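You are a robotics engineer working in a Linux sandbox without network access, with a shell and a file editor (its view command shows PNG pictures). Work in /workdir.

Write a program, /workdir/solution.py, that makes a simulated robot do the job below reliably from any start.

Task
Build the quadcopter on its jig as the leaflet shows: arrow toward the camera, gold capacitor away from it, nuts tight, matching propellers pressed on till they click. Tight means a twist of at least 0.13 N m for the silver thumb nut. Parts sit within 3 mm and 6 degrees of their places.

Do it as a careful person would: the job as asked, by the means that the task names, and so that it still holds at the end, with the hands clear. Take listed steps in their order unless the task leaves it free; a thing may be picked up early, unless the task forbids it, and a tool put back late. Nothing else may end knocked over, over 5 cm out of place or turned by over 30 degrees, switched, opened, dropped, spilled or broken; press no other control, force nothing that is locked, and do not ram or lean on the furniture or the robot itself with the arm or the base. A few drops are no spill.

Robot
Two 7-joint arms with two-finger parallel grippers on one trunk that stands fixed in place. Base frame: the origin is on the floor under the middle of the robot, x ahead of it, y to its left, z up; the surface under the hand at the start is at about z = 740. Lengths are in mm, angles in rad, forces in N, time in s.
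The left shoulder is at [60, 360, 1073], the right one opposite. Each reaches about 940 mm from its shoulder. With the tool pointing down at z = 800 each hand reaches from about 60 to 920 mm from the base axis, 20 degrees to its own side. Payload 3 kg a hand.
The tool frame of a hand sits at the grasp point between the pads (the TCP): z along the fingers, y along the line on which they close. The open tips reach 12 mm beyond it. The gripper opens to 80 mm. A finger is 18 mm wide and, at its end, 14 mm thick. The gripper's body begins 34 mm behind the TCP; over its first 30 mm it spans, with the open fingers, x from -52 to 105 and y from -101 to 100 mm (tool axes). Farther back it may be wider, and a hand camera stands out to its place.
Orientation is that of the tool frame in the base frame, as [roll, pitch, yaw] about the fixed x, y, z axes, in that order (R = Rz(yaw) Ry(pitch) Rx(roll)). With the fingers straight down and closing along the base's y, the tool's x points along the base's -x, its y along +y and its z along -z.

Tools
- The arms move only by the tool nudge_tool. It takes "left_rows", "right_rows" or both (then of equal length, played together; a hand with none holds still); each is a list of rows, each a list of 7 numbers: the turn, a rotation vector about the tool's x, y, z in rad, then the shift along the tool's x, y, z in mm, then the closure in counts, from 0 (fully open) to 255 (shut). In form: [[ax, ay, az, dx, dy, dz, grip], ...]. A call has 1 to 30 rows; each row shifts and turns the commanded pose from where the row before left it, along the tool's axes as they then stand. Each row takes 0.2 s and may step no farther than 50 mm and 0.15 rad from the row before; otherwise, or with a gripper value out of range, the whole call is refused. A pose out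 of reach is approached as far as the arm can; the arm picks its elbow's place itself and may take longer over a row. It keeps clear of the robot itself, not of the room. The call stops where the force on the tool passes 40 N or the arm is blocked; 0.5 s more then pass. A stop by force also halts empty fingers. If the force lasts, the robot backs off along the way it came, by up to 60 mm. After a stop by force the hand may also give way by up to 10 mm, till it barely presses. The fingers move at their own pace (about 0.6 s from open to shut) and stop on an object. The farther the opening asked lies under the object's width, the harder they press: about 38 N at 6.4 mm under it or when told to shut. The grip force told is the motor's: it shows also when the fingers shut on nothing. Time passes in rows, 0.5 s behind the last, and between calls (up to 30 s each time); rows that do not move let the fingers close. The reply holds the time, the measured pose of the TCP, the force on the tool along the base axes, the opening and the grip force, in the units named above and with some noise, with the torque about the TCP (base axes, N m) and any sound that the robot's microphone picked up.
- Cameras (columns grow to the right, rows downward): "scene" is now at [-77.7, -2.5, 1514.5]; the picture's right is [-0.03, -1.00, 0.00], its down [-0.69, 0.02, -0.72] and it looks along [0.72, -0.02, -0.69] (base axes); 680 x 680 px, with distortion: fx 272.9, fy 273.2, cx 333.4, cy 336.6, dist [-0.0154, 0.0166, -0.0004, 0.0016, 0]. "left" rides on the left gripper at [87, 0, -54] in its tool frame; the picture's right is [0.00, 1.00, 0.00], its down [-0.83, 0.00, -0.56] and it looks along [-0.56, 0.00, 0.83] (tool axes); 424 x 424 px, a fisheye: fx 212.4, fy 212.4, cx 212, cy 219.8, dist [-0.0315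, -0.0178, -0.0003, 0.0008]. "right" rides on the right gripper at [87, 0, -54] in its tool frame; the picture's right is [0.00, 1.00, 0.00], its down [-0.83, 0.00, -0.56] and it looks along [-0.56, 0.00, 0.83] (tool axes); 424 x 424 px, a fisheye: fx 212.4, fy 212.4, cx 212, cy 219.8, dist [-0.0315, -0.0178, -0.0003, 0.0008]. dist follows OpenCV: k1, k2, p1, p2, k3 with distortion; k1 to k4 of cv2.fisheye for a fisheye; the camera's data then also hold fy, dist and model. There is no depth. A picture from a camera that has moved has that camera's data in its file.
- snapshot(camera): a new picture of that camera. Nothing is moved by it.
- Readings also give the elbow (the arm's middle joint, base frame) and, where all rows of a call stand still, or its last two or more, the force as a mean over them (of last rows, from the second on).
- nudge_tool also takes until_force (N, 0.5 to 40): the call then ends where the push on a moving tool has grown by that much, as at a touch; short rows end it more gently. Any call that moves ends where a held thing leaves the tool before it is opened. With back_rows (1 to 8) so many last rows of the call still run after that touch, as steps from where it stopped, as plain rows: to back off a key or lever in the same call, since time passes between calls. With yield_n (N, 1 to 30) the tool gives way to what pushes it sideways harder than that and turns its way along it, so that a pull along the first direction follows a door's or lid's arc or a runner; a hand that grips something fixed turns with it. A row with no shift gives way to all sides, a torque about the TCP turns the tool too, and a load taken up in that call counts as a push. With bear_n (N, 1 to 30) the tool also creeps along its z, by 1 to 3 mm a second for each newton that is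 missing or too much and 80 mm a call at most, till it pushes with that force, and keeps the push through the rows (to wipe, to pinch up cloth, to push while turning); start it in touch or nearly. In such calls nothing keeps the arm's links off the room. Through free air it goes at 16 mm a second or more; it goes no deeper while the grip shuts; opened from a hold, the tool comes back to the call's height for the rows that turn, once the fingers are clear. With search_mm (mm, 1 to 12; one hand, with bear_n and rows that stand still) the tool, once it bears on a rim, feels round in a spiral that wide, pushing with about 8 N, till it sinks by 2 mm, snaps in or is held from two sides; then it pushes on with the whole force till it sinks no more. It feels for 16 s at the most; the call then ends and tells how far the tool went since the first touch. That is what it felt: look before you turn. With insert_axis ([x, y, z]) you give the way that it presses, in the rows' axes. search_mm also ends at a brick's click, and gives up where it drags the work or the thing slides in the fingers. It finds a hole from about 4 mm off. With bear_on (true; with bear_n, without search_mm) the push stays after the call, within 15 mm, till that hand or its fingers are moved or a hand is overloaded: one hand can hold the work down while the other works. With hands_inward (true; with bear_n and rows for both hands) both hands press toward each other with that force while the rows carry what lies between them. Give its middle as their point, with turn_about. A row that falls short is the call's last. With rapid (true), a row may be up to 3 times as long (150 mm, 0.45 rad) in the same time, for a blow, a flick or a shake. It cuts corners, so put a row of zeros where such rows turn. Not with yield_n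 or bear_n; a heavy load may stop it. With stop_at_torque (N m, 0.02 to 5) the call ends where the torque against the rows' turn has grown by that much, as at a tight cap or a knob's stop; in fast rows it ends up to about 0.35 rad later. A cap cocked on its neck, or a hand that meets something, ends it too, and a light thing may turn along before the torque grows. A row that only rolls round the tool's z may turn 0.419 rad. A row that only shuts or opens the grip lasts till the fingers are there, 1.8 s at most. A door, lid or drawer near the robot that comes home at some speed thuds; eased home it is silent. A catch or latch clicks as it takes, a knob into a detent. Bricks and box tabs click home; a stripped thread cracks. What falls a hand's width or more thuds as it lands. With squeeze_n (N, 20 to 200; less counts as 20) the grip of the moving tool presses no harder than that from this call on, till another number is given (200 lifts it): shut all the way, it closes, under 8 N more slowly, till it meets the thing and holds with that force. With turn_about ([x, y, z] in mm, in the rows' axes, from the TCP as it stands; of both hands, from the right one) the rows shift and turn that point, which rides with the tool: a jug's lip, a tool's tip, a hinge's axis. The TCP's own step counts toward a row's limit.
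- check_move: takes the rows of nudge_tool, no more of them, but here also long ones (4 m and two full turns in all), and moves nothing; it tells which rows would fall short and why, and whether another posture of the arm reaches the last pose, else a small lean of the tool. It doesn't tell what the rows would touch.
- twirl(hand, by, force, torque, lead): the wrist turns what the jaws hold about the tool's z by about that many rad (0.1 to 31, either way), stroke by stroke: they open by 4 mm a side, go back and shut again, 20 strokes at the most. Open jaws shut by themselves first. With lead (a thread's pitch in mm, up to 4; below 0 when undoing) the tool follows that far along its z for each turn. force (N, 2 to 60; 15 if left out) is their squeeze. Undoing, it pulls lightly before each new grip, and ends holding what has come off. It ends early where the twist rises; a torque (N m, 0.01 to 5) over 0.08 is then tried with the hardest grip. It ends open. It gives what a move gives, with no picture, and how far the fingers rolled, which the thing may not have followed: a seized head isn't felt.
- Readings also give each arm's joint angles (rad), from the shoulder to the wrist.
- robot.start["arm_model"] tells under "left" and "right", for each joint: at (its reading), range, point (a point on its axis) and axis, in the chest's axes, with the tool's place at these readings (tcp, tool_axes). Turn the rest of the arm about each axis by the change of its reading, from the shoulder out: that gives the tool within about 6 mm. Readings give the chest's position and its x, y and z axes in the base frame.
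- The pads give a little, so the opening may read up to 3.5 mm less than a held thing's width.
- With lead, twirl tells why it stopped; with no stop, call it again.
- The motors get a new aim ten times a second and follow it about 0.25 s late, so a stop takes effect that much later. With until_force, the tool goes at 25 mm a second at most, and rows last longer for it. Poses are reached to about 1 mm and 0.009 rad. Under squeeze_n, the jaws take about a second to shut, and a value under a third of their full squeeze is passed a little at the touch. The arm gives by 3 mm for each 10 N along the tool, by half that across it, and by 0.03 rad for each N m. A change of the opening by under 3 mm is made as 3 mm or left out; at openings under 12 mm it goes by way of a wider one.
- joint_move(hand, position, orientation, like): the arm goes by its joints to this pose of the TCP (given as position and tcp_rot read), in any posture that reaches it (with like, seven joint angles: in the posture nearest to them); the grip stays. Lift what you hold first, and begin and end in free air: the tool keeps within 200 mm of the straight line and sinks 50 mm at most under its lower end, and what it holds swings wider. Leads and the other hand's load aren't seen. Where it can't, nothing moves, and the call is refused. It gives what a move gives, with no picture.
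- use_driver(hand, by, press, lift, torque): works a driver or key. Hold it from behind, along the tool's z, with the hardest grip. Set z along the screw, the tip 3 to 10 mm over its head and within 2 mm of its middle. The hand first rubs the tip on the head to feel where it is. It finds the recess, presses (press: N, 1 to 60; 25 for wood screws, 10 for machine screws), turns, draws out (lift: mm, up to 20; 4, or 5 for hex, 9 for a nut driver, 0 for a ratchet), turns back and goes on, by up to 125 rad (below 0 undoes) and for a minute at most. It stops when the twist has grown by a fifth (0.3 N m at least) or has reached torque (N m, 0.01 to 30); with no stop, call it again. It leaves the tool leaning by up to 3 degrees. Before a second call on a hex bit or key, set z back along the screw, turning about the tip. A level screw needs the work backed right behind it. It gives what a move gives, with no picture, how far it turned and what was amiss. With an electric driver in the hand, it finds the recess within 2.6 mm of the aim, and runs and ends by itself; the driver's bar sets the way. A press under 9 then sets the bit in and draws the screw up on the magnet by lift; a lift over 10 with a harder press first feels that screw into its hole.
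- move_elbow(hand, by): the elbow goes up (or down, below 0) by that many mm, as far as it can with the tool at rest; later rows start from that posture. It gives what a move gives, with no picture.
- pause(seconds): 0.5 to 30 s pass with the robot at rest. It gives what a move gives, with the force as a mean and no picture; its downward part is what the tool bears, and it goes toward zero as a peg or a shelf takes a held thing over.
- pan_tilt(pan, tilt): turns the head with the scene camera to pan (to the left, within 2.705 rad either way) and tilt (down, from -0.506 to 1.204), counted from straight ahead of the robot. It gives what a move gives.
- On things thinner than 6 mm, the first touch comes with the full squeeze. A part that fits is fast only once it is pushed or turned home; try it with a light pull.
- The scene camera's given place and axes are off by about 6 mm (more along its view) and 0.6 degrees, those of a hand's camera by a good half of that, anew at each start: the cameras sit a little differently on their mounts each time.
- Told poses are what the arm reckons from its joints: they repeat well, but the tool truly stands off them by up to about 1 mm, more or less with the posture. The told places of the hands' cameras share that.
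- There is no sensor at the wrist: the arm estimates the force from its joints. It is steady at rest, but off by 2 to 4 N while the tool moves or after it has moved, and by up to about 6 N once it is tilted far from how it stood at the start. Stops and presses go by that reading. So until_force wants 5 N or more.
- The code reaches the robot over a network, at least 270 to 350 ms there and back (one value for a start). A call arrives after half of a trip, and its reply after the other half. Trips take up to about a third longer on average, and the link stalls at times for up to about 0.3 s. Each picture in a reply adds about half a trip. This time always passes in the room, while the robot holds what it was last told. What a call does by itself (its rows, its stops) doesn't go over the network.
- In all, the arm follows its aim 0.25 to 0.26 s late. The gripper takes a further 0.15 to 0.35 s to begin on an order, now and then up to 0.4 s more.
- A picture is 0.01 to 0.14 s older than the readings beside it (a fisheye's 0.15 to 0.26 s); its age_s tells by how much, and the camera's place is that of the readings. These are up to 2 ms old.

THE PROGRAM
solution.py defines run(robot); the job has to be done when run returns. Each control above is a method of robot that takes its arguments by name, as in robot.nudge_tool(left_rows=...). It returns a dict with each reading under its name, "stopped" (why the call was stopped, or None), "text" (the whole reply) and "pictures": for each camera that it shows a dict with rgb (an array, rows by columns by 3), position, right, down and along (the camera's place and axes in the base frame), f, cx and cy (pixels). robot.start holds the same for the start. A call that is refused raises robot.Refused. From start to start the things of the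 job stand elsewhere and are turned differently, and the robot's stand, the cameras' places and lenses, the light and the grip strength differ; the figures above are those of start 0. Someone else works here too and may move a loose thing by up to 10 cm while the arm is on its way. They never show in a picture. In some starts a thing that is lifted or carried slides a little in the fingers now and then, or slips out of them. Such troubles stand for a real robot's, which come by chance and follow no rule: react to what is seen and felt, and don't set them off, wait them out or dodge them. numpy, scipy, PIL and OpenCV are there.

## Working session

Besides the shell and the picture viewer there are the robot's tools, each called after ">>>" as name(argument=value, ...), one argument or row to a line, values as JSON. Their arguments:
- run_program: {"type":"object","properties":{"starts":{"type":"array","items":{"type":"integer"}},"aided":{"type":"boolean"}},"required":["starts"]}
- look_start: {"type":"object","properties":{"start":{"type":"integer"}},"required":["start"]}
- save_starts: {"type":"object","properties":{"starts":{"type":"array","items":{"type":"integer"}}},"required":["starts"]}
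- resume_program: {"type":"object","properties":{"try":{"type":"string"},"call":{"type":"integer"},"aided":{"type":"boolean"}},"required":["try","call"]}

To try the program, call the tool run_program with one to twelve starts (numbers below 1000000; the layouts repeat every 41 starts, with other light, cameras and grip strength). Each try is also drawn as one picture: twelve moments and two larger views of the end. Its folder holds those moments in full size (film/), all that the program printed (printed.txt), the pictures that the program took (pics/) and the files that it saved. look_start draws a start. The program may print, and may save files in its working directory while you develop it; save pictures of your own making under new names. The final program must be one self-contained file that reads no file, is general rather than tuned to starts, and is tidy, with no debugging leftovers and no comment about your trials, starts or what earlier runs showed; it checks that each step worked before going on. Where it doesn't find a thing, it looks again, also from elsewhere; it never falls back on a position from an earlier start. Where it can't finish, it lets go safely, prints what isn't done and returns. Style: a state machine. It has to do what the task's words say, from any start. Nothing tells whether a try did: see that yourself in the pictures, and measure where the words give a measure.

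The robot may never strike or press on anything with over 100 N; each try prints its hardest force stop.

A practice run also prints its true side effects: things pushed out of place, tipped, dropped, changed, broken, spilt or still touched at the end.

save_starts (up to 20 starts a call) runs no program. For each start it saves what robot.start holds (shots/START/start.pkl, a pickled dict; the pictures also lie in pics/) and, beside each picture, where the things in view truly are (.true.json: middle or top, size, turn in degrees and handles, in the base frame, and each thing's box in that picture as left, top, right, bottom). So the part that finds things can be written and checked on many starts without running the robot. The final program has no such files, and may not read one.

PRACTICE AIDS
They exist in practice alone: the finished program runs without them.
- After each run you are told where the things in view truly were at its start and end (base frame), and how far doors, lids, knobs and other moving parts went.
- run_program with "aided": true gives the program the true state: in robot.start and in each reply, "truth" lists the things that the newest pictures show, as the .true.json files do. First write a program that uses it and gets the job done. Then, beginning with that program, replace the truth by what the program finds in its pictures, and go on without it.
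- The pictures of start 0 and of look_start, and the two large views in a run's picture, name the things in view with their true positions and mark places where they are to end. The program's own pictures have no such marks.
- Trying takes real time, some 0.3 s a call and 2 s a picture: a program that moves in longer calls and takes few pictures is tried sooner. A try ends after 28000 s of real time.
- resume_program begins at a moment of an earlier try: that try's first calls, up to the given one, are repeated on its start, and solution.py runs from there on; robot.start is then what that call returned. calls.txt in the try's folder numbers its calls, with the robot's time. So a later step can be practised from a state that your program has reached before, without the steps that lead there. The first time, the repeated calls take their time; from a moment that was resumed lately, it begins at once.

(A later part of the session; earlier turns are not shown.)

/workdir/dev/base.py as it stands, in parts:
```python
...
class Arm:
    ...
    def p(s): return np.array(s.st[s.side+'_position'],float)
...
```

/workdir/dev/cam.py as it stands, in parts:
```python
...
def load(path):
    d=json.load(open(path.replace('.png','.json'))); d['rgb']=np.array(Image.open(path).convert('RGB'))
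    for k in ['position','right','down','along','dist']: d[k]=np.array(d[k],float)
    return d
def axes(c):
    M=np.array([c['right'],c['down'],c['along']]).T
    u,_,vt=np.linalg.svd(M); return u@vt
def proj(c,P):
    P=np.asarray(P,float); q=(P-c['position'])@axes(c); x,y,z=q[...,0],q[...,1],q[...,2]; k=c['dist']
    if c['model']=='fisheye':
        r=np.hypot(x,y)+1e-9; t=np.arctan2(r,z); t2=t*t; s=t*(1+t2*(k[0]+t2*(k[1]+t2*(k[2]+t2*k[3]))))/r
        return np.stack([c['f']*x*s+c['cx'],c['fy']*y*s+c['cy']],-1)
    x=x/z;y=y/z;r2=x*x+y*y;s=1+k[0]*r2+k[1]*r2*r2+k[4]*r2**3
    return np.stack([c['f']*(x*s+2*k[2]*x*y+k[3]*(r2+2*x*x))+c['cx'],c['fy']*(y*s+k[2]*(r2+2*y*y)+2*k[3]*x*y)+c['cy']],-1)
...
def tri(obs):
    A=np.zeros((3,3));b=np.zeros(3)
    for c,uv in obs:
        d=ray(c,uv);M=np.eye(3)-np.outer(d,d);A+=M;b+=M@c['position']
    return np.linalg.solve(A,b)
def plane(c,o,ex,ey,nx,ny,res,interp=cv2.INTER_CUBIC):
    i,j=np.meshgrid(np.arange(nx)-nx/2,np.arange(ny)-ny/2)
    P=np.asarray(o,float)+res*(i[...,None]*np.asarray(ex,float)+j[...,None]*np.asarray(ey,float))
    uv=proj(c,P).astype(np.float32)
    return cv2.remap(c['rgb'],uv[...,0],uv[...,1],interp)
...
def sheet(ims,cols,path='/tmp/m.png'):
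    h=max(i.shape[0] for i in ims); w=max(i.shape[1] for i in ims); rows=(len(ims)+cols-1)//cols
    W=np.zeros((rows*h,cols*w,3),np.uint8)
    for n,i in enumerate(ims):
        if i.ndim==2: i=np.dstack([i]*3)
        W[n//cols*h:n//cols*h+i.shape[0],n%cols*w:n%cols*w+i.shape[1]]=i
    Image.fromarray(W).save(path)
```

View /tmp/a.png

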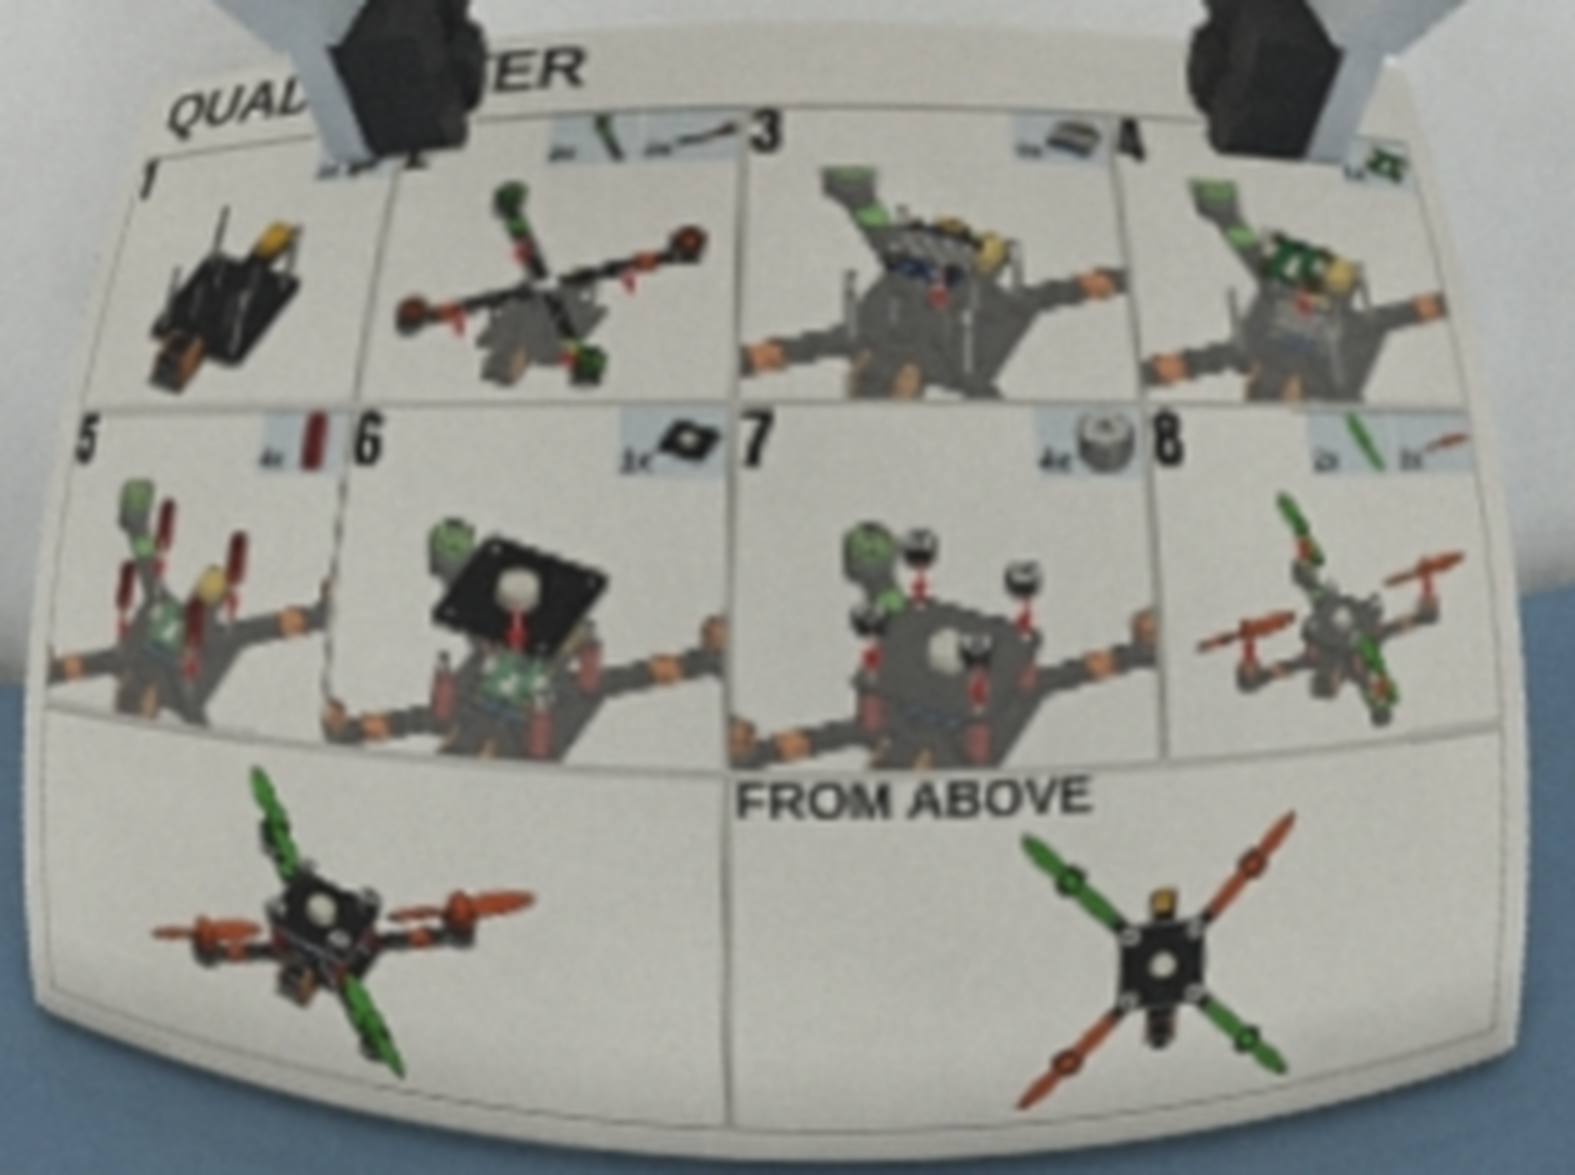

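View /tmp/m.png

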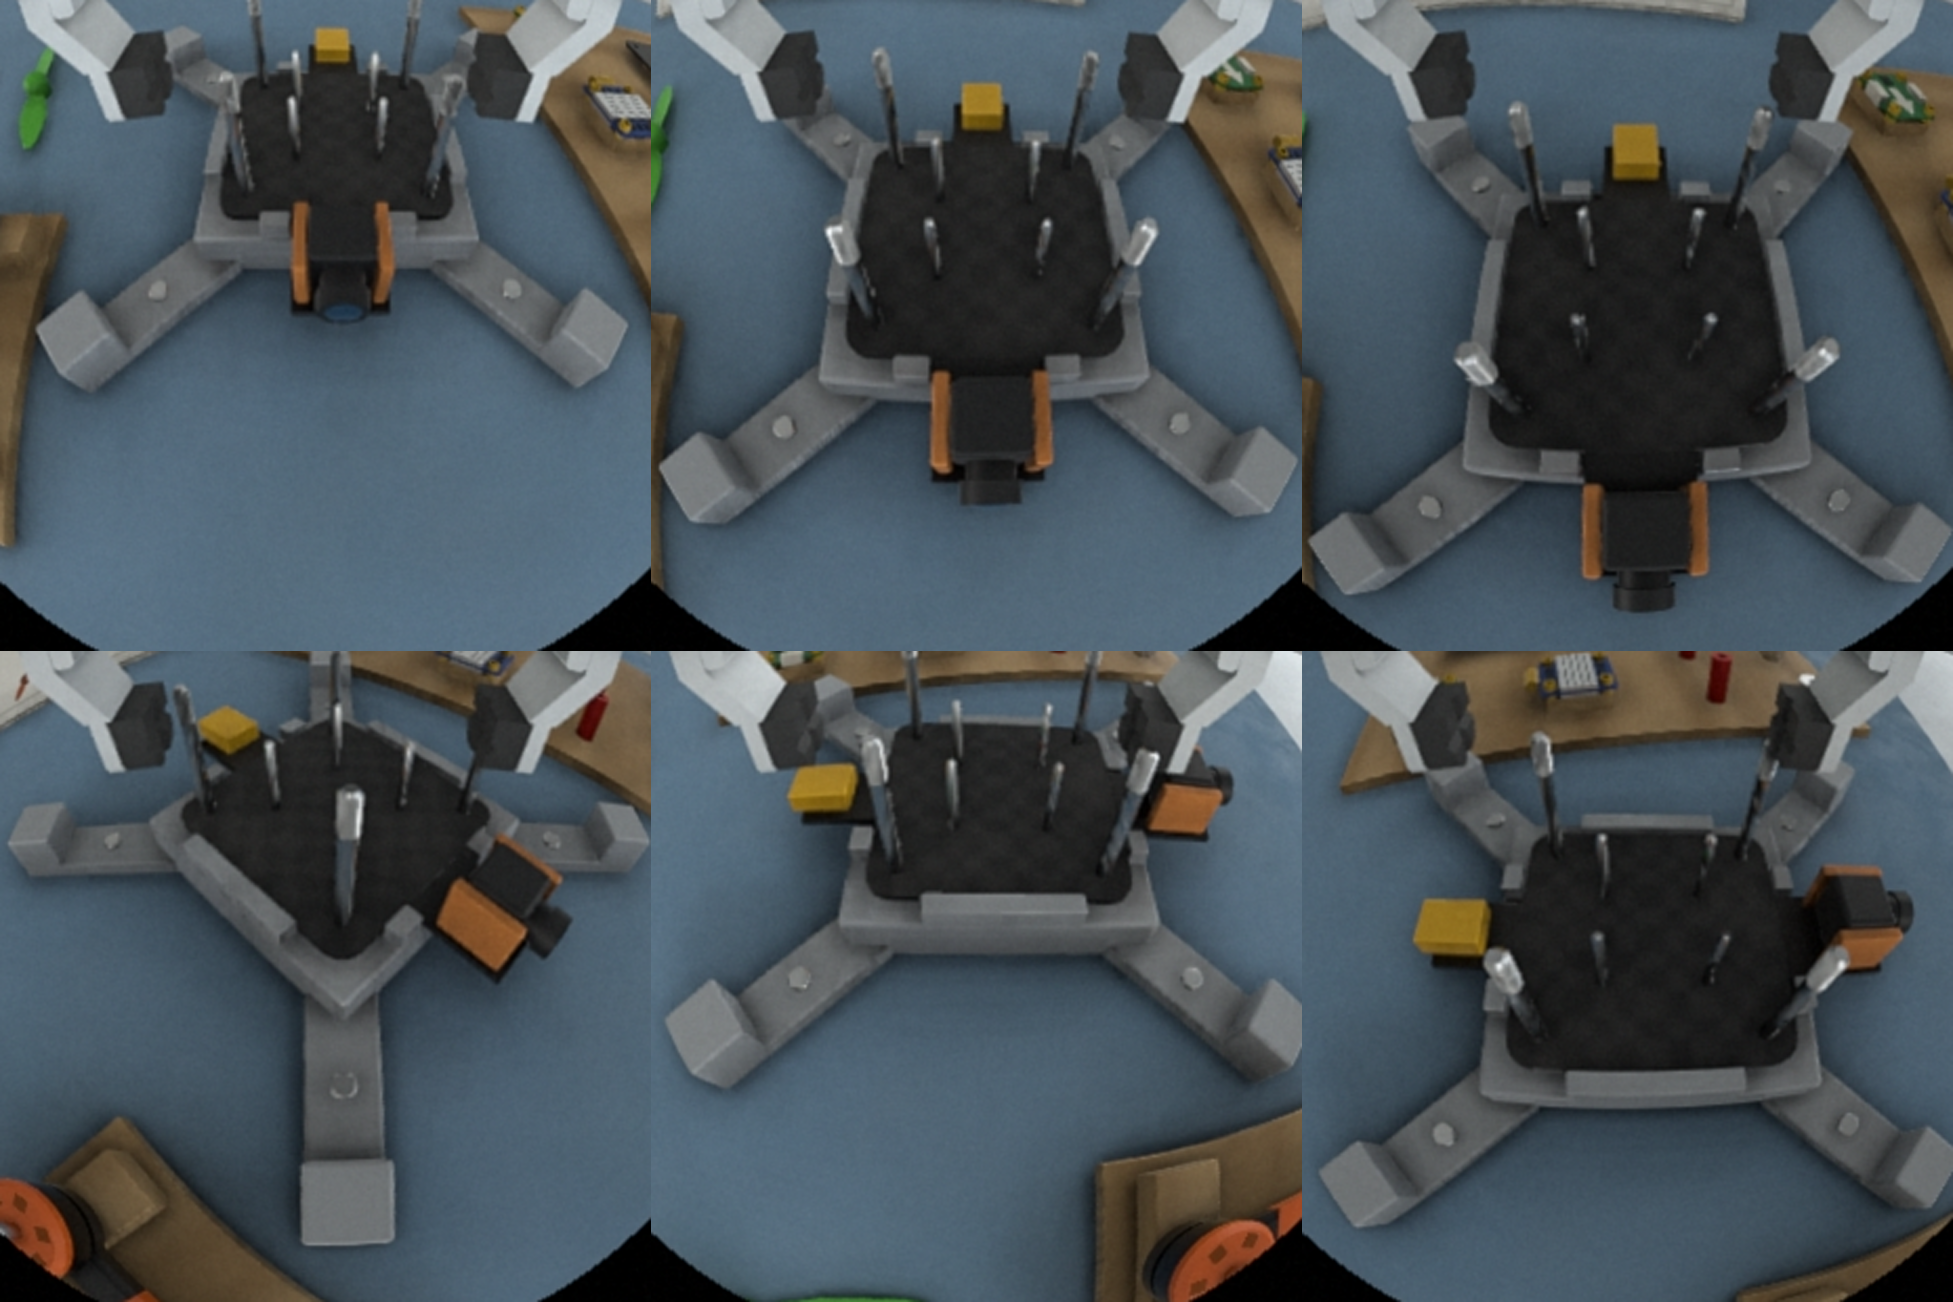

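```bash
cd /workdir/dev; python3 - <<'EOF'
from cam import *
import glob
fs=sorted(glob.glob('../runs/005_start1/pics/*.png'))[3:]
cs=[load(f) for f in fs]
sheet([cv2.resize(cs[i]['rgb'][::-1,::-1][90:400,60:370],None,fx=2.1,fy=2.1,interpolation=cv2.INTER_CUBIC) for i in (15,16,17,19,20,21,23,24,25)],3)
EOF
```

```text
(no output)
```

View /tmp/m.png

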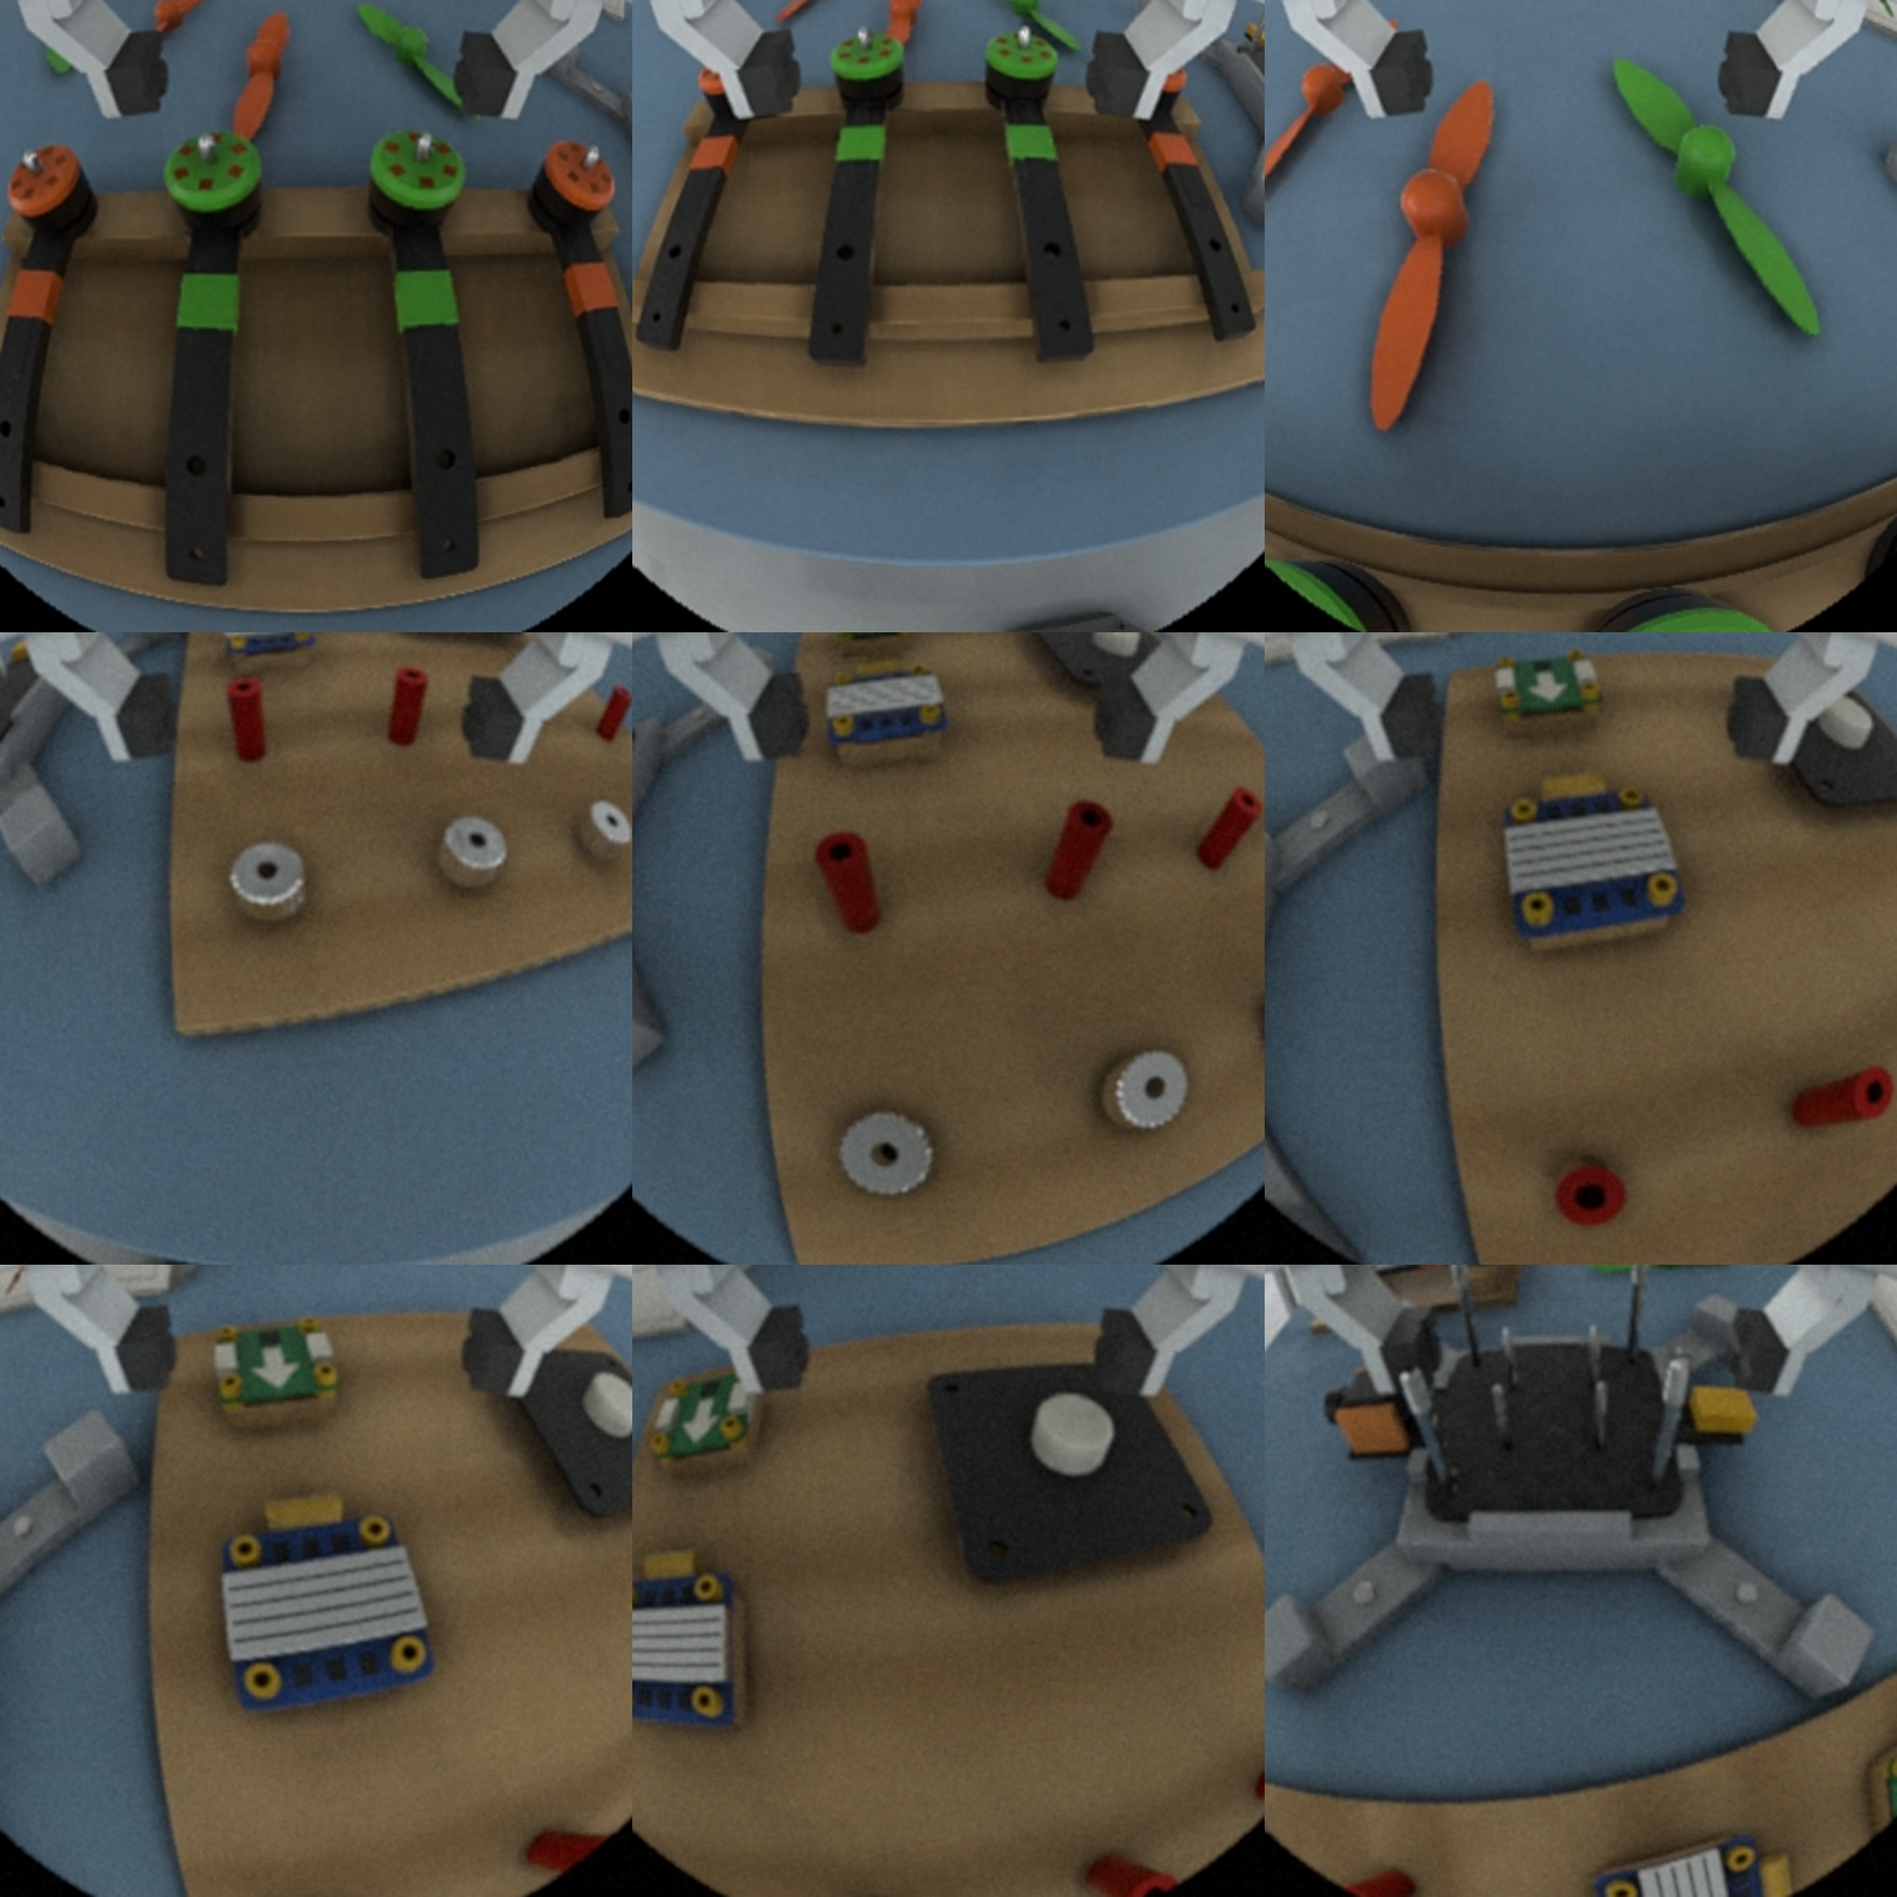

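```bash
cd /workdir/dev; python3 - <<'EOF'
from cam import *
import glob
np.set_printoptions(precision=1,suppress=True,linewidth=150)
allT={}
for s in range(40):
    T={}
    for c in ['scene','left','right']:
        for t in json.load(open(f'../shots/{s}/pics/000_{c}.true.json'))['things']:
            T[(t['name'],tuple(t['centre']))]=t
    for t in T.values(): allT.setdefault(t['name'],[]).append(t['centre']+[t['yaw']])
for k,v in allT.items():
    v=np.array(v); sh=np.array([60,360 if v[0,1]>0 else -360]); d=np.linalg.norm(v[:,:2]-sh,axis=1)
    print(k,len(v),v.min(0),v.max(0),'reach',np.sort(d)[[0,len(d)//2,-5,-4,-3,-2,-1]])
ims=[]
for s in range(40):
    c=load(f'../shots/{s}/pics/000_scene.png')
    ims.append(plane(c,[800,0,755],[0,-1,0],[-1,0,0],380,190,2.8))
sheet(ims,5)
EOF
```

```text
orange motor arm 80 [626. 137. 778. -13.] [682. 459. 778.  13.] reach [567.  607.3 640.7 643.1 645.  647.1 649.7]
green motor arm 80 [626. 197. 778. -13.] [681. 399. 778.  13.] reach [566.6 603.5 622.7 626.  626.2 631.1 635.7]
speed controller 40 [ 745. -301.  763. -115.] [ 833. -164.  763.  -73.] reach [691.7 747.  772.3 773.2 777.  778.8 797.2]
flight controller 40 [ 829. -338.  763. -115.] [ 919. -149.  763.  -73.] reach [777.  827.7 854.1 854.9 856.  860.9 880. ]
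top plate 40 [ 790. -433.  765. -115.] [ 874. -279.  765.  -73.] reach [731.  771.1 800.1 803.6 811.2 813.1 816.8]
red sleeve 160 [ 655. -458.  763. -115.] [ 750. -147.  763.  -73.] reach [595.1 649.3 703.8 704.1 704.5 710.6 722.1]
small orange propeller 80 [771. 154. 750. -26.] [937. 370. 750.  25.] reach [737.7 802.3 856.9 861.6 873.  878.5 881.3]
small green propeller 80 [701.  94. 750. -40.] [941. 463. 750.  35.] reach [646.1 786.8 856.5 860.  871.4 877.  881.4]
silver thumb nut 40 [ 596. -294.  755. -180.] [ 685. -144.  755.  180.] reach [546.5 608.7 637.9 643.8 646.5 655.2 661.3]
```

View /tmp/m.png

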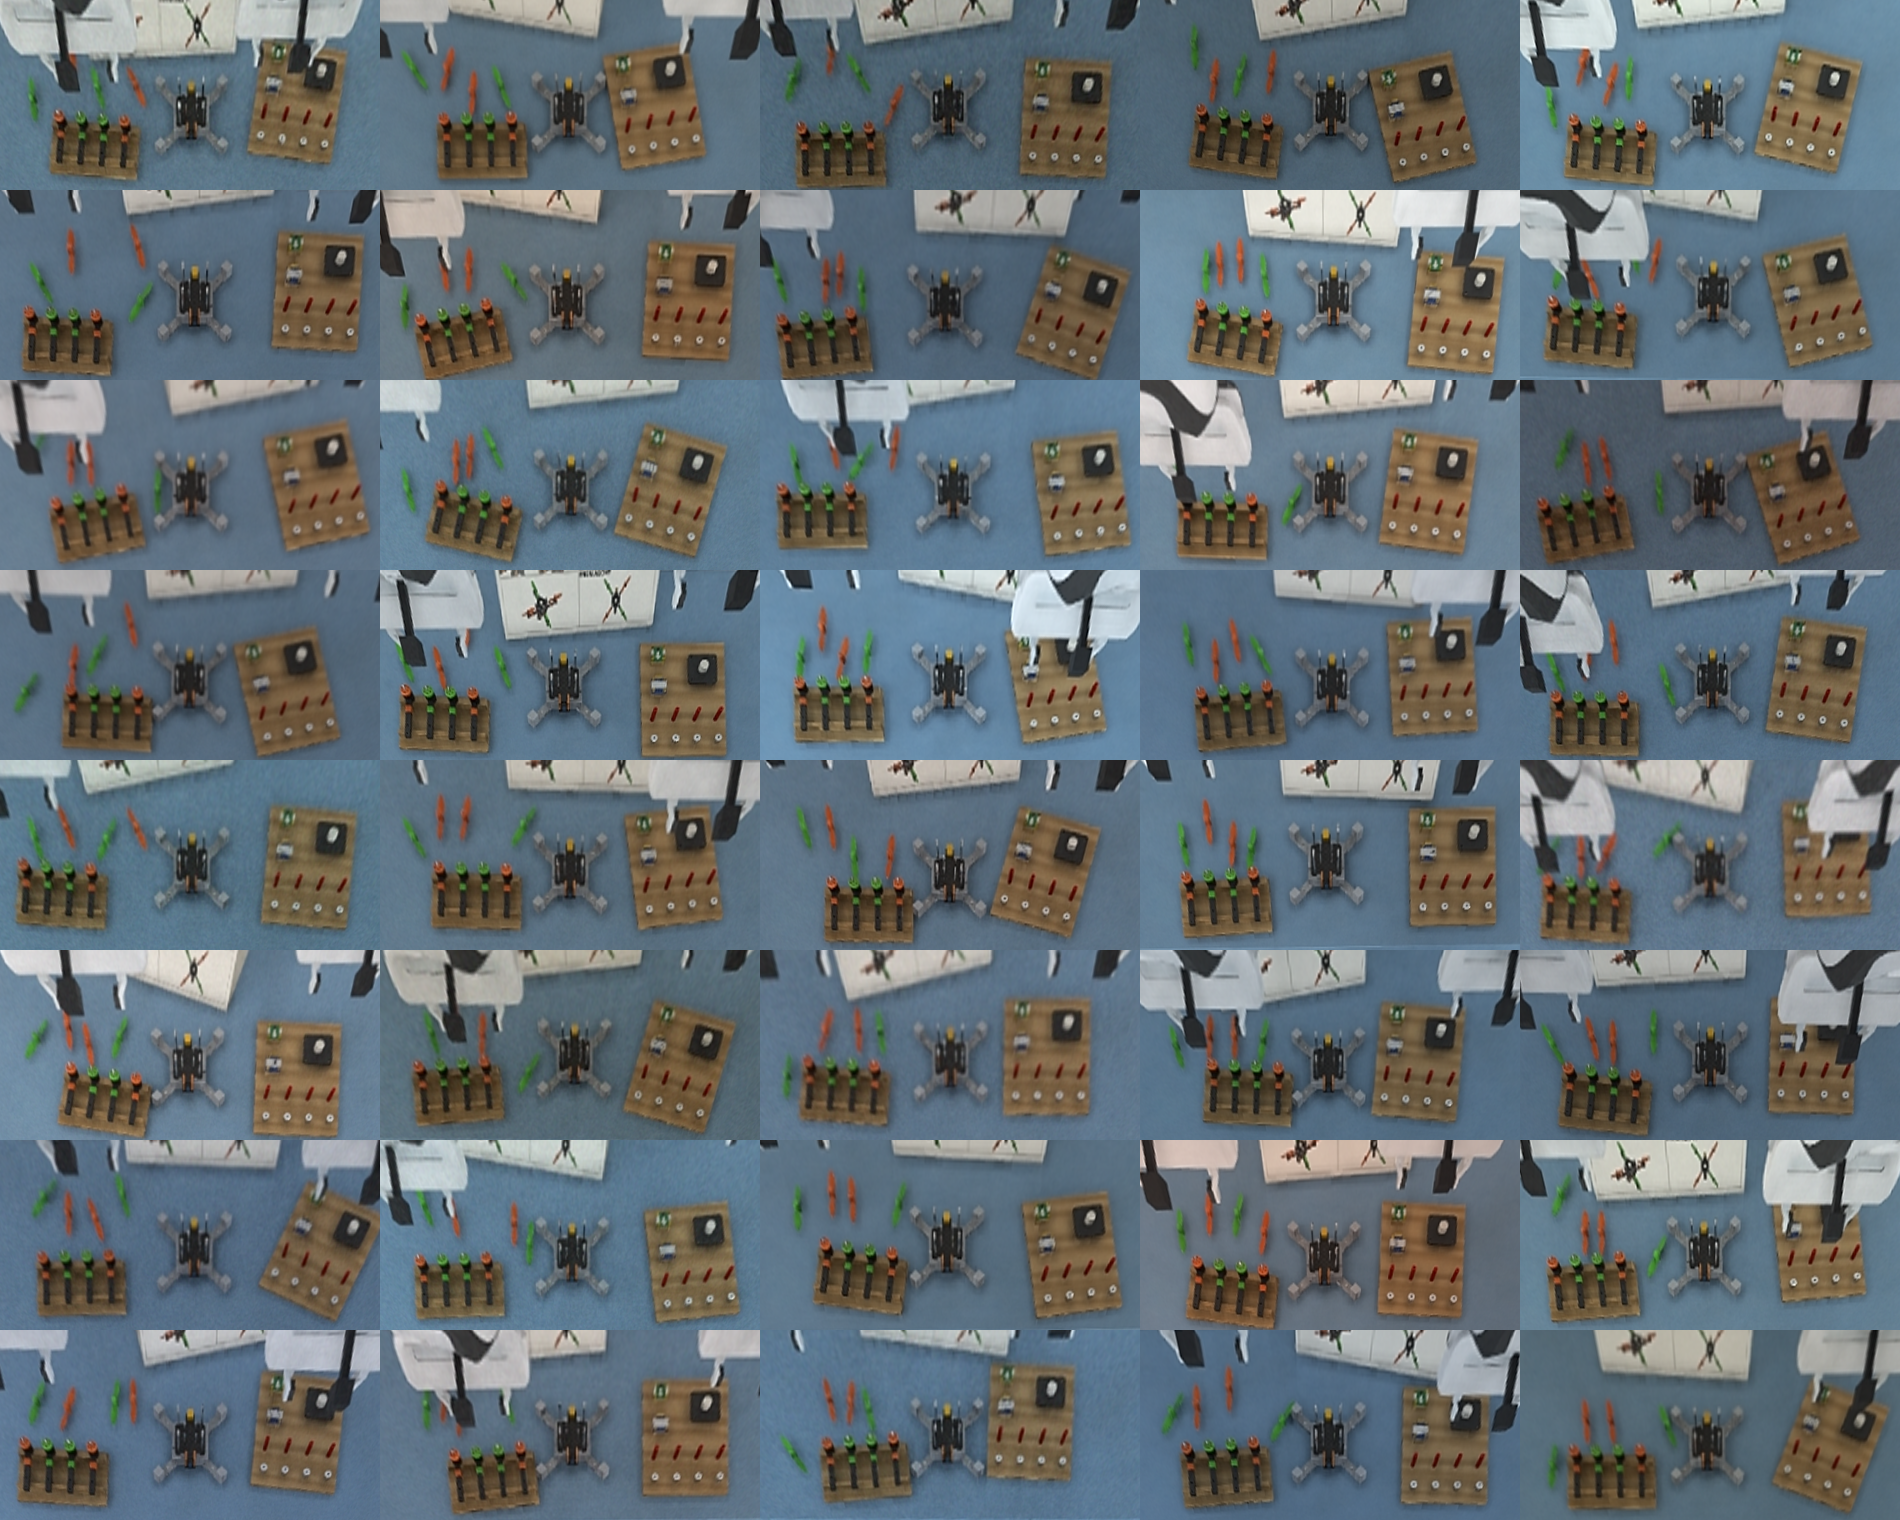

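```bash
cd /workdir/dev; cat >> cam.py <<'EOF'
def grid(im,x0,y0,scale,step=10):
    im=np.ascontiguousarray(im).copy()
    h,w=im.shape[:2]
    for u in range(int(np.ceil(x0/step))*step,int(x0+w/scale),step):
        X=int((u-x0+0.5)*scale); cv2.line(im,(X,0),(X,8),(255,255,0),1)
        if u%(2*step)==0: cv2.putText(im,str(u),(X-12,22),0,0.4,(255,255,0),1)
        for v in range(int(np.ceil(y0/step))*step,int(y0+h/scale),step):
            Y=int((v-y0+0.5)*scale); im[max(Y-1,0):Y+1,max(X-1,0):X+1]=(255,0,255)
    for v in range(int(np.ceil(y0/step))*step,int(y0+h/scale),step):
        Y=int((v-y0+0.5)*scale); cv2.line(im,(0,Y),(8,Y),(255,255,0),1)
        if v%(2*step)==0: cv2.putText(im,str(v),(10,Y+4),0,0.4,(255,255,0),1)
    return im
def gam(im,g=0.65): return (255*(im/255.)**g).astype(np.uint8)
EOF
python3 - <<'EOF'
from cam import *
import glob
fs=sorted(glob.glob('../runs/005_start1/pics/*.png'))[3:]
cs=[load(f) for f in fs]
ims=[gam(cv2.resize(cs[i]['rgb'][::-1,::-1][90:390,60:380],None,fx=3,fy=3,interpolation=cv2.INTER_CUBIC)) for i in (8,10,12,11)]
sheet(ims,2)
EOF
```

```text
(no output)
```

View /tmp/m.png

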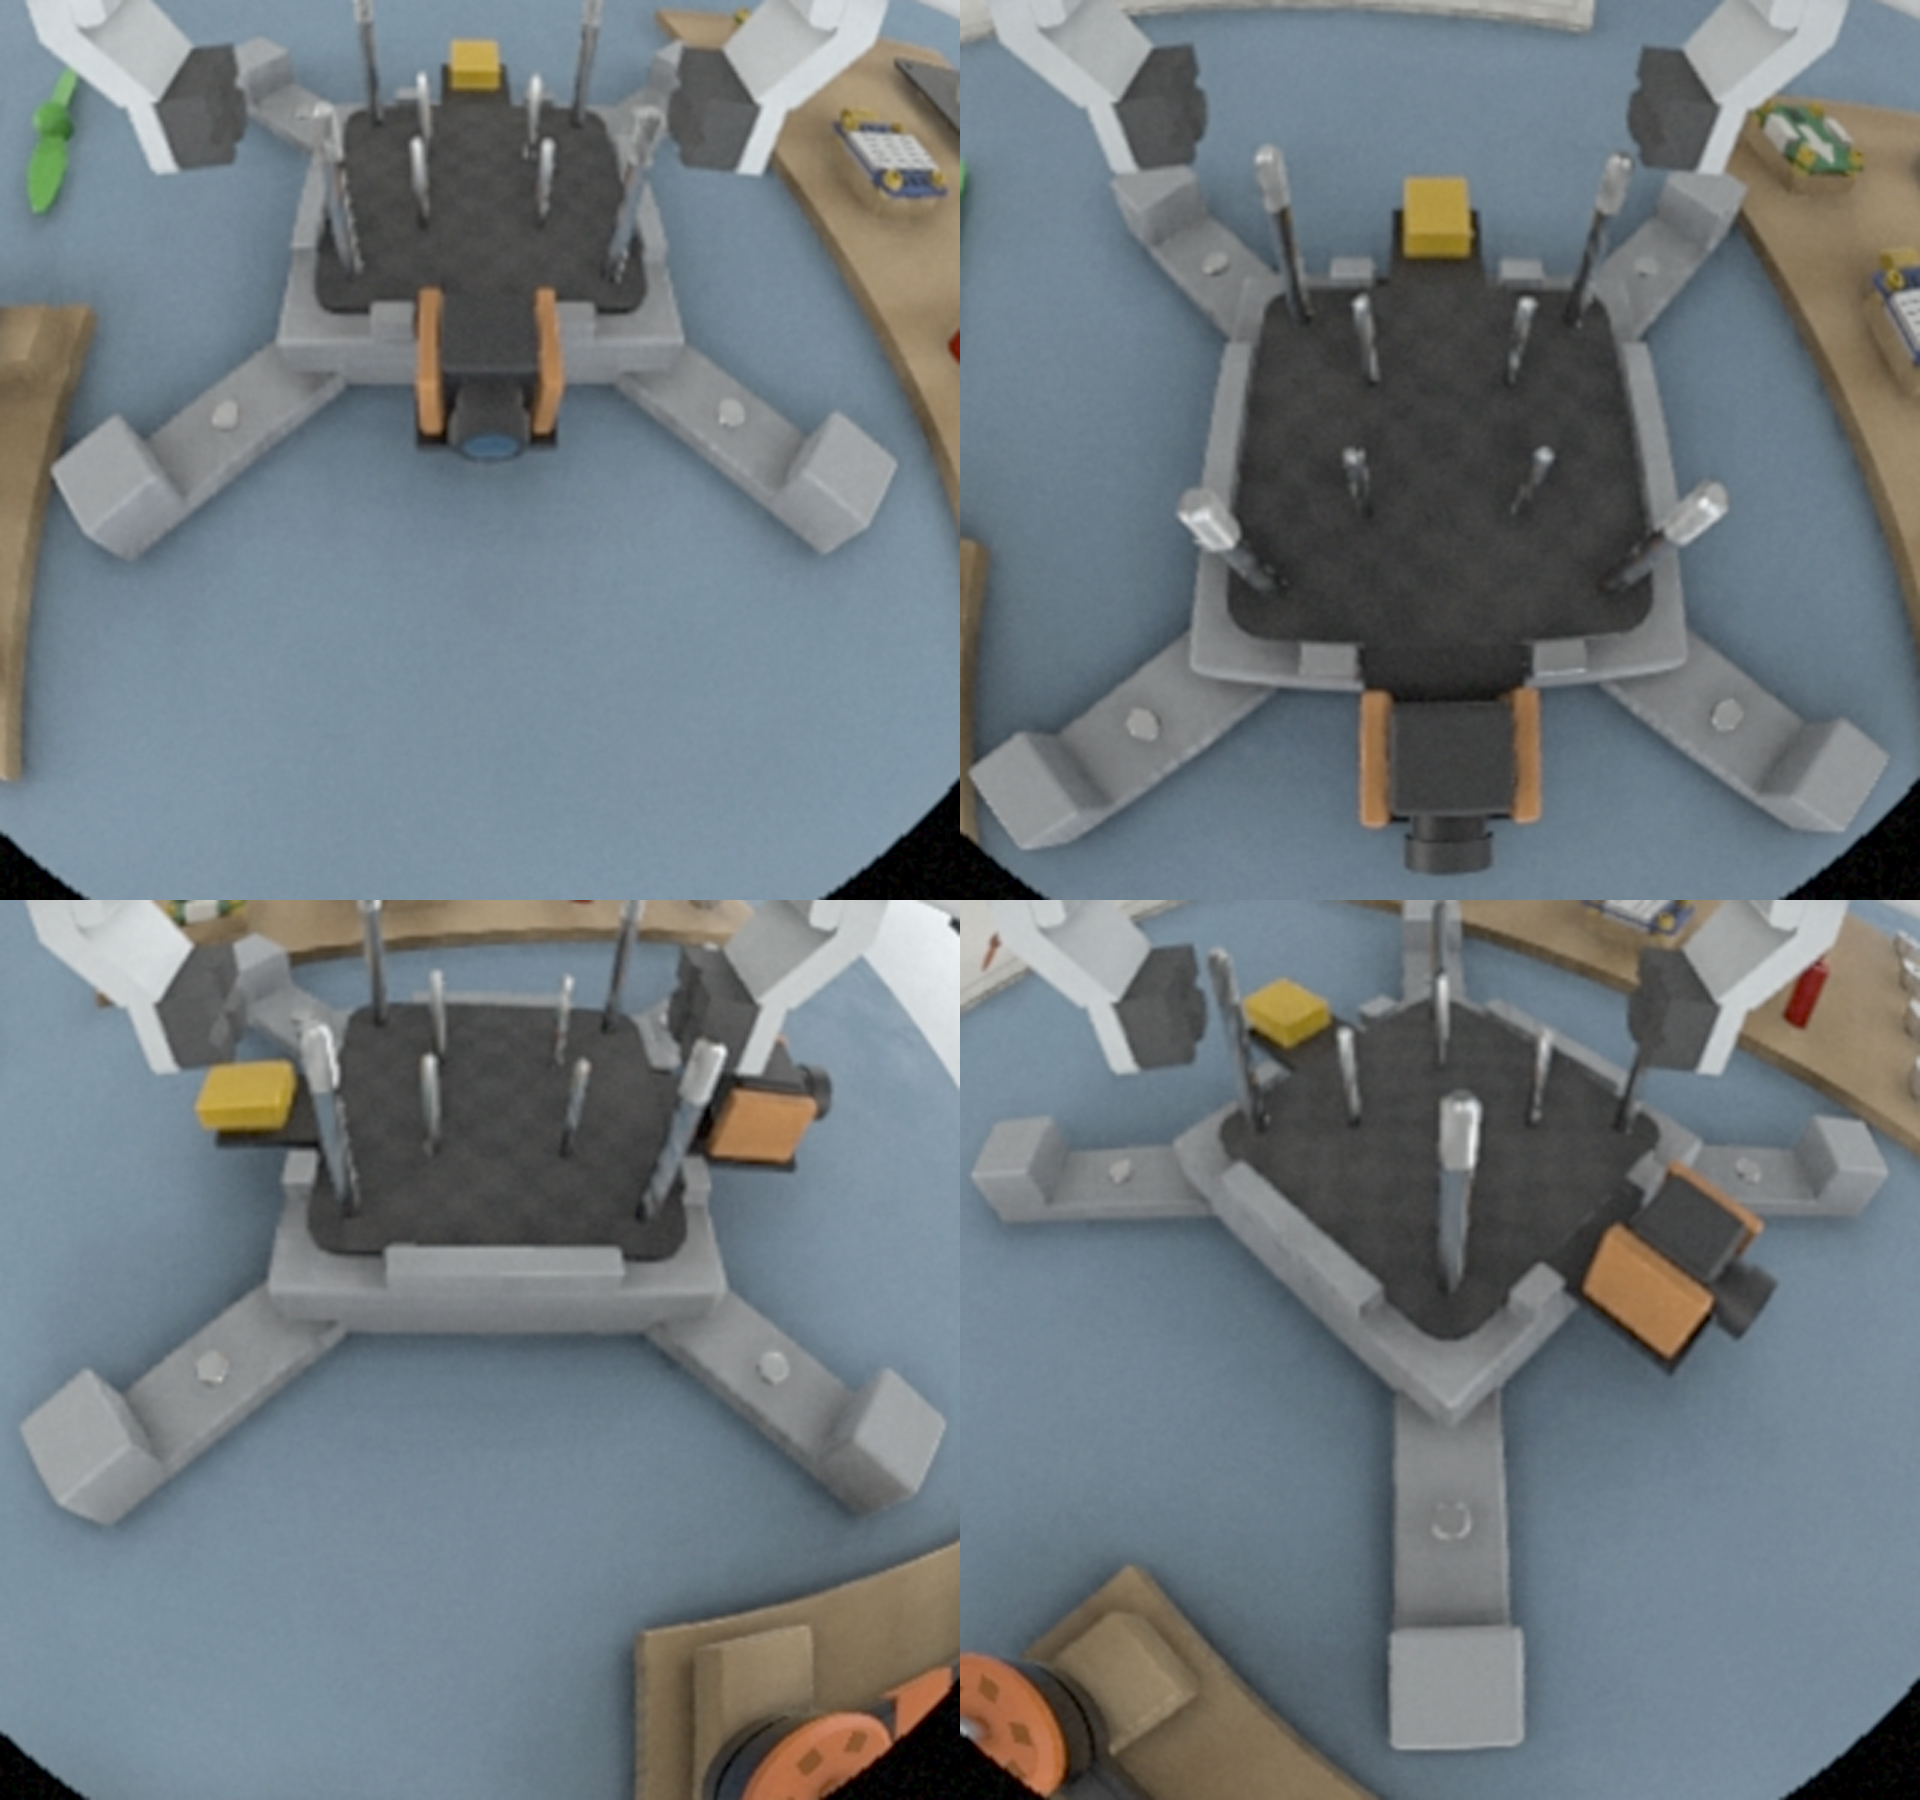

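```bash
cd /workdir/dev; cat > ba0.py <<'EOF'
from cam import *
import glob
from scipy.optimize import least_squares
from scipy.spatial.transform import Rotation as Rot
np.set_printoptions(precision=1,suppress=True,linewidth=150)
fs=sorted(glob.glob('../runs/005_start1/pics/*.png'))[3:]
cs=[load(fs[i]) for i in (8,10,12,11)]
def cv(p):
    k=(p[0]>=960)+2*(p[1]>=900); X=p[0]%960; Y=p[1]%900
    return k,np.array([423-(60+(X+.5)/3-.5),423-(90+(Y+.5)/3-.5)])
P={'btNL':[(318,108),(1195,503),(708,1050),(1461,1102)],'btNR':[(650,117),(1712,495),(632,903)],'btFL':[(1268,150),(316,1030),(1218,955)],'btFR':[(1622,160),(372,903)],
'bbNL':[(352,270),(1272,583),(650,1212),(1450,1285)],'bbNR':[(615,273),(1613,583),(610,1025),(1626,1125)],'bbFL':[(376,120),(1302,318),(348,1210),(1258,1125)],'bbFR':[(580,122),(1575,320),(380,1020)],
'ptNL':[(417,142),(1354,455),(582,1064)],'ptNR':[(549,144),(1544,453),(568,980),(1545,1035)],'ptFL':[(422,77),(1360,300),(428,1058),(1345,1032)],'ptFR':[(536,79),(1528,303),(436,974),(1441,980)],
'pad i+':[(120,416),(1030,732),(843,1447),(1392,1630)],'pad o+':[(53,470),(971,773),(903,1495),(1392,1746)],'pad i-':[(163,490),(1080,808),(890,1371),(1522,1630)],'pad o-':[(1025,846),(944,1425),(1522,1746)],
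'blkNL':[(278,340),(1191,668),(725,1283),(1452,1410)],'blkNR':[(682,340),(1686,662),(1697,1145)],'blkFL':[(271,1283),(1175,1140)],
'yFL':[(451,42),(1405,179),(197,1103)],'yFR':[(498,42),(1466,179),(212,1066)],'yNL':[(1404,233),(281,1101)],'yNR':[(1468,233),(292,1064)],
'oN':[(417,372),(1360,824),(815,1100)],'oF':[(420,290),(1363,692),(728,1091)],'scr':[(225,412),(1142,723),(773,1366),(1451,1520)],
'wallL_F':[(1229,343),(387,1249),(1240,1163)],'wallL_N':[(292,246),(623,1256),(1362,1305)],'tabL':[(371,321),(1300,672),(1520,1300)],
'legtop_i':[(1066,768),(1394,1622)][:0]}
P={k:[cv(p) for p in v] for k,v in P.items() if v}
def cam(c,x):
    d=dict(c);A=axes(c); d['position']=c['position']+A@x[:3]; A=A@Rot.from_rotvec(x[3:]).as_matrix(); d['right'],d['down'],d['along']=A.T; return d
def res(x,show=False):
    C=[cam(c,x) for c in cs]; r=[]
    for k,v in P.items():
        X=tri([(C[i],uv) for i,uv in v]); e=np.concatenate([proj(C[i],X)-uv for i,uv in v]); r+=list(e)
        if show: print(k,X,np.abs(e).max().round(1))
    return np.array(r+list(x[:3]/3)+list(x[3:]/0.008))
s=least_squares(res,np.zeros(6),loss='soft_l1',x_scale=[1,1,1,.01,.01,.01]); print(s.x[:3],np.degrees(s.x[3:]).round(2).tolist()); res(s.x,True)
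np.save('he1L.npy',s.x)
EOF
python3 ba0.py
```

```text
[ 1.1 -4.4 -2.2] [-0.34, -0.28, -0.32]
btNL [718.3  33.1 807.9] 2.3
btNR [718.5 -32.2 805.9] 3.2
btFL [783.1  32.3 807.9] 1.1
btFR [783.1 -32.4 803.5] 5.7
bbNL [717.8  32.3 760.3] 1.8
bbNR [716.7 -32.8 761.8] 1.8
bbFL [783.1  31.8 758.5] 0.8
bbFR [781.4 -33.3 761.1] 1.0
ptNL [734.8  15.3 786.8] 0.4
ptNR [734.2 -15.1 787.6] 0.8
ptFL [765.5  15.3 786.7] 0.6
ptFR [765.1 -15.5 787.1] 1.4
pad i+ [678.1  87.5 754.1] 1.1
pad o+ [662.2 102.9 755.3] 1.3
pad i- [661.5  72.2 755.1] 2.8
pad o- [646.5  88.2 755.7] 1.3
blkNL [700.3  49.  755.4] 2.0
blkNR [700.7 -49.7 754.2] 1.1
blkFL [798.8  48.8 754.9] 0.2
yFL [822.5   7.5 767.7] 1.4
yFR [824.   -9.  766.5] 0.5
yNL [801.    7.8 768.6] 0.3
yNR [801.7  -7.7 767.5] 0.2
oN [675.6  13.5 781.2] 0.3
oF [697.7  13.  778.9] 1.6
scr [686.2  63.6 744. ] 0.5
wallL_F [772.   45.7 763.7] 2.4
wallL_N [725.4  47.6 762.5] 2.6
tabL [702.8  25.9 760.8] 2.1
```

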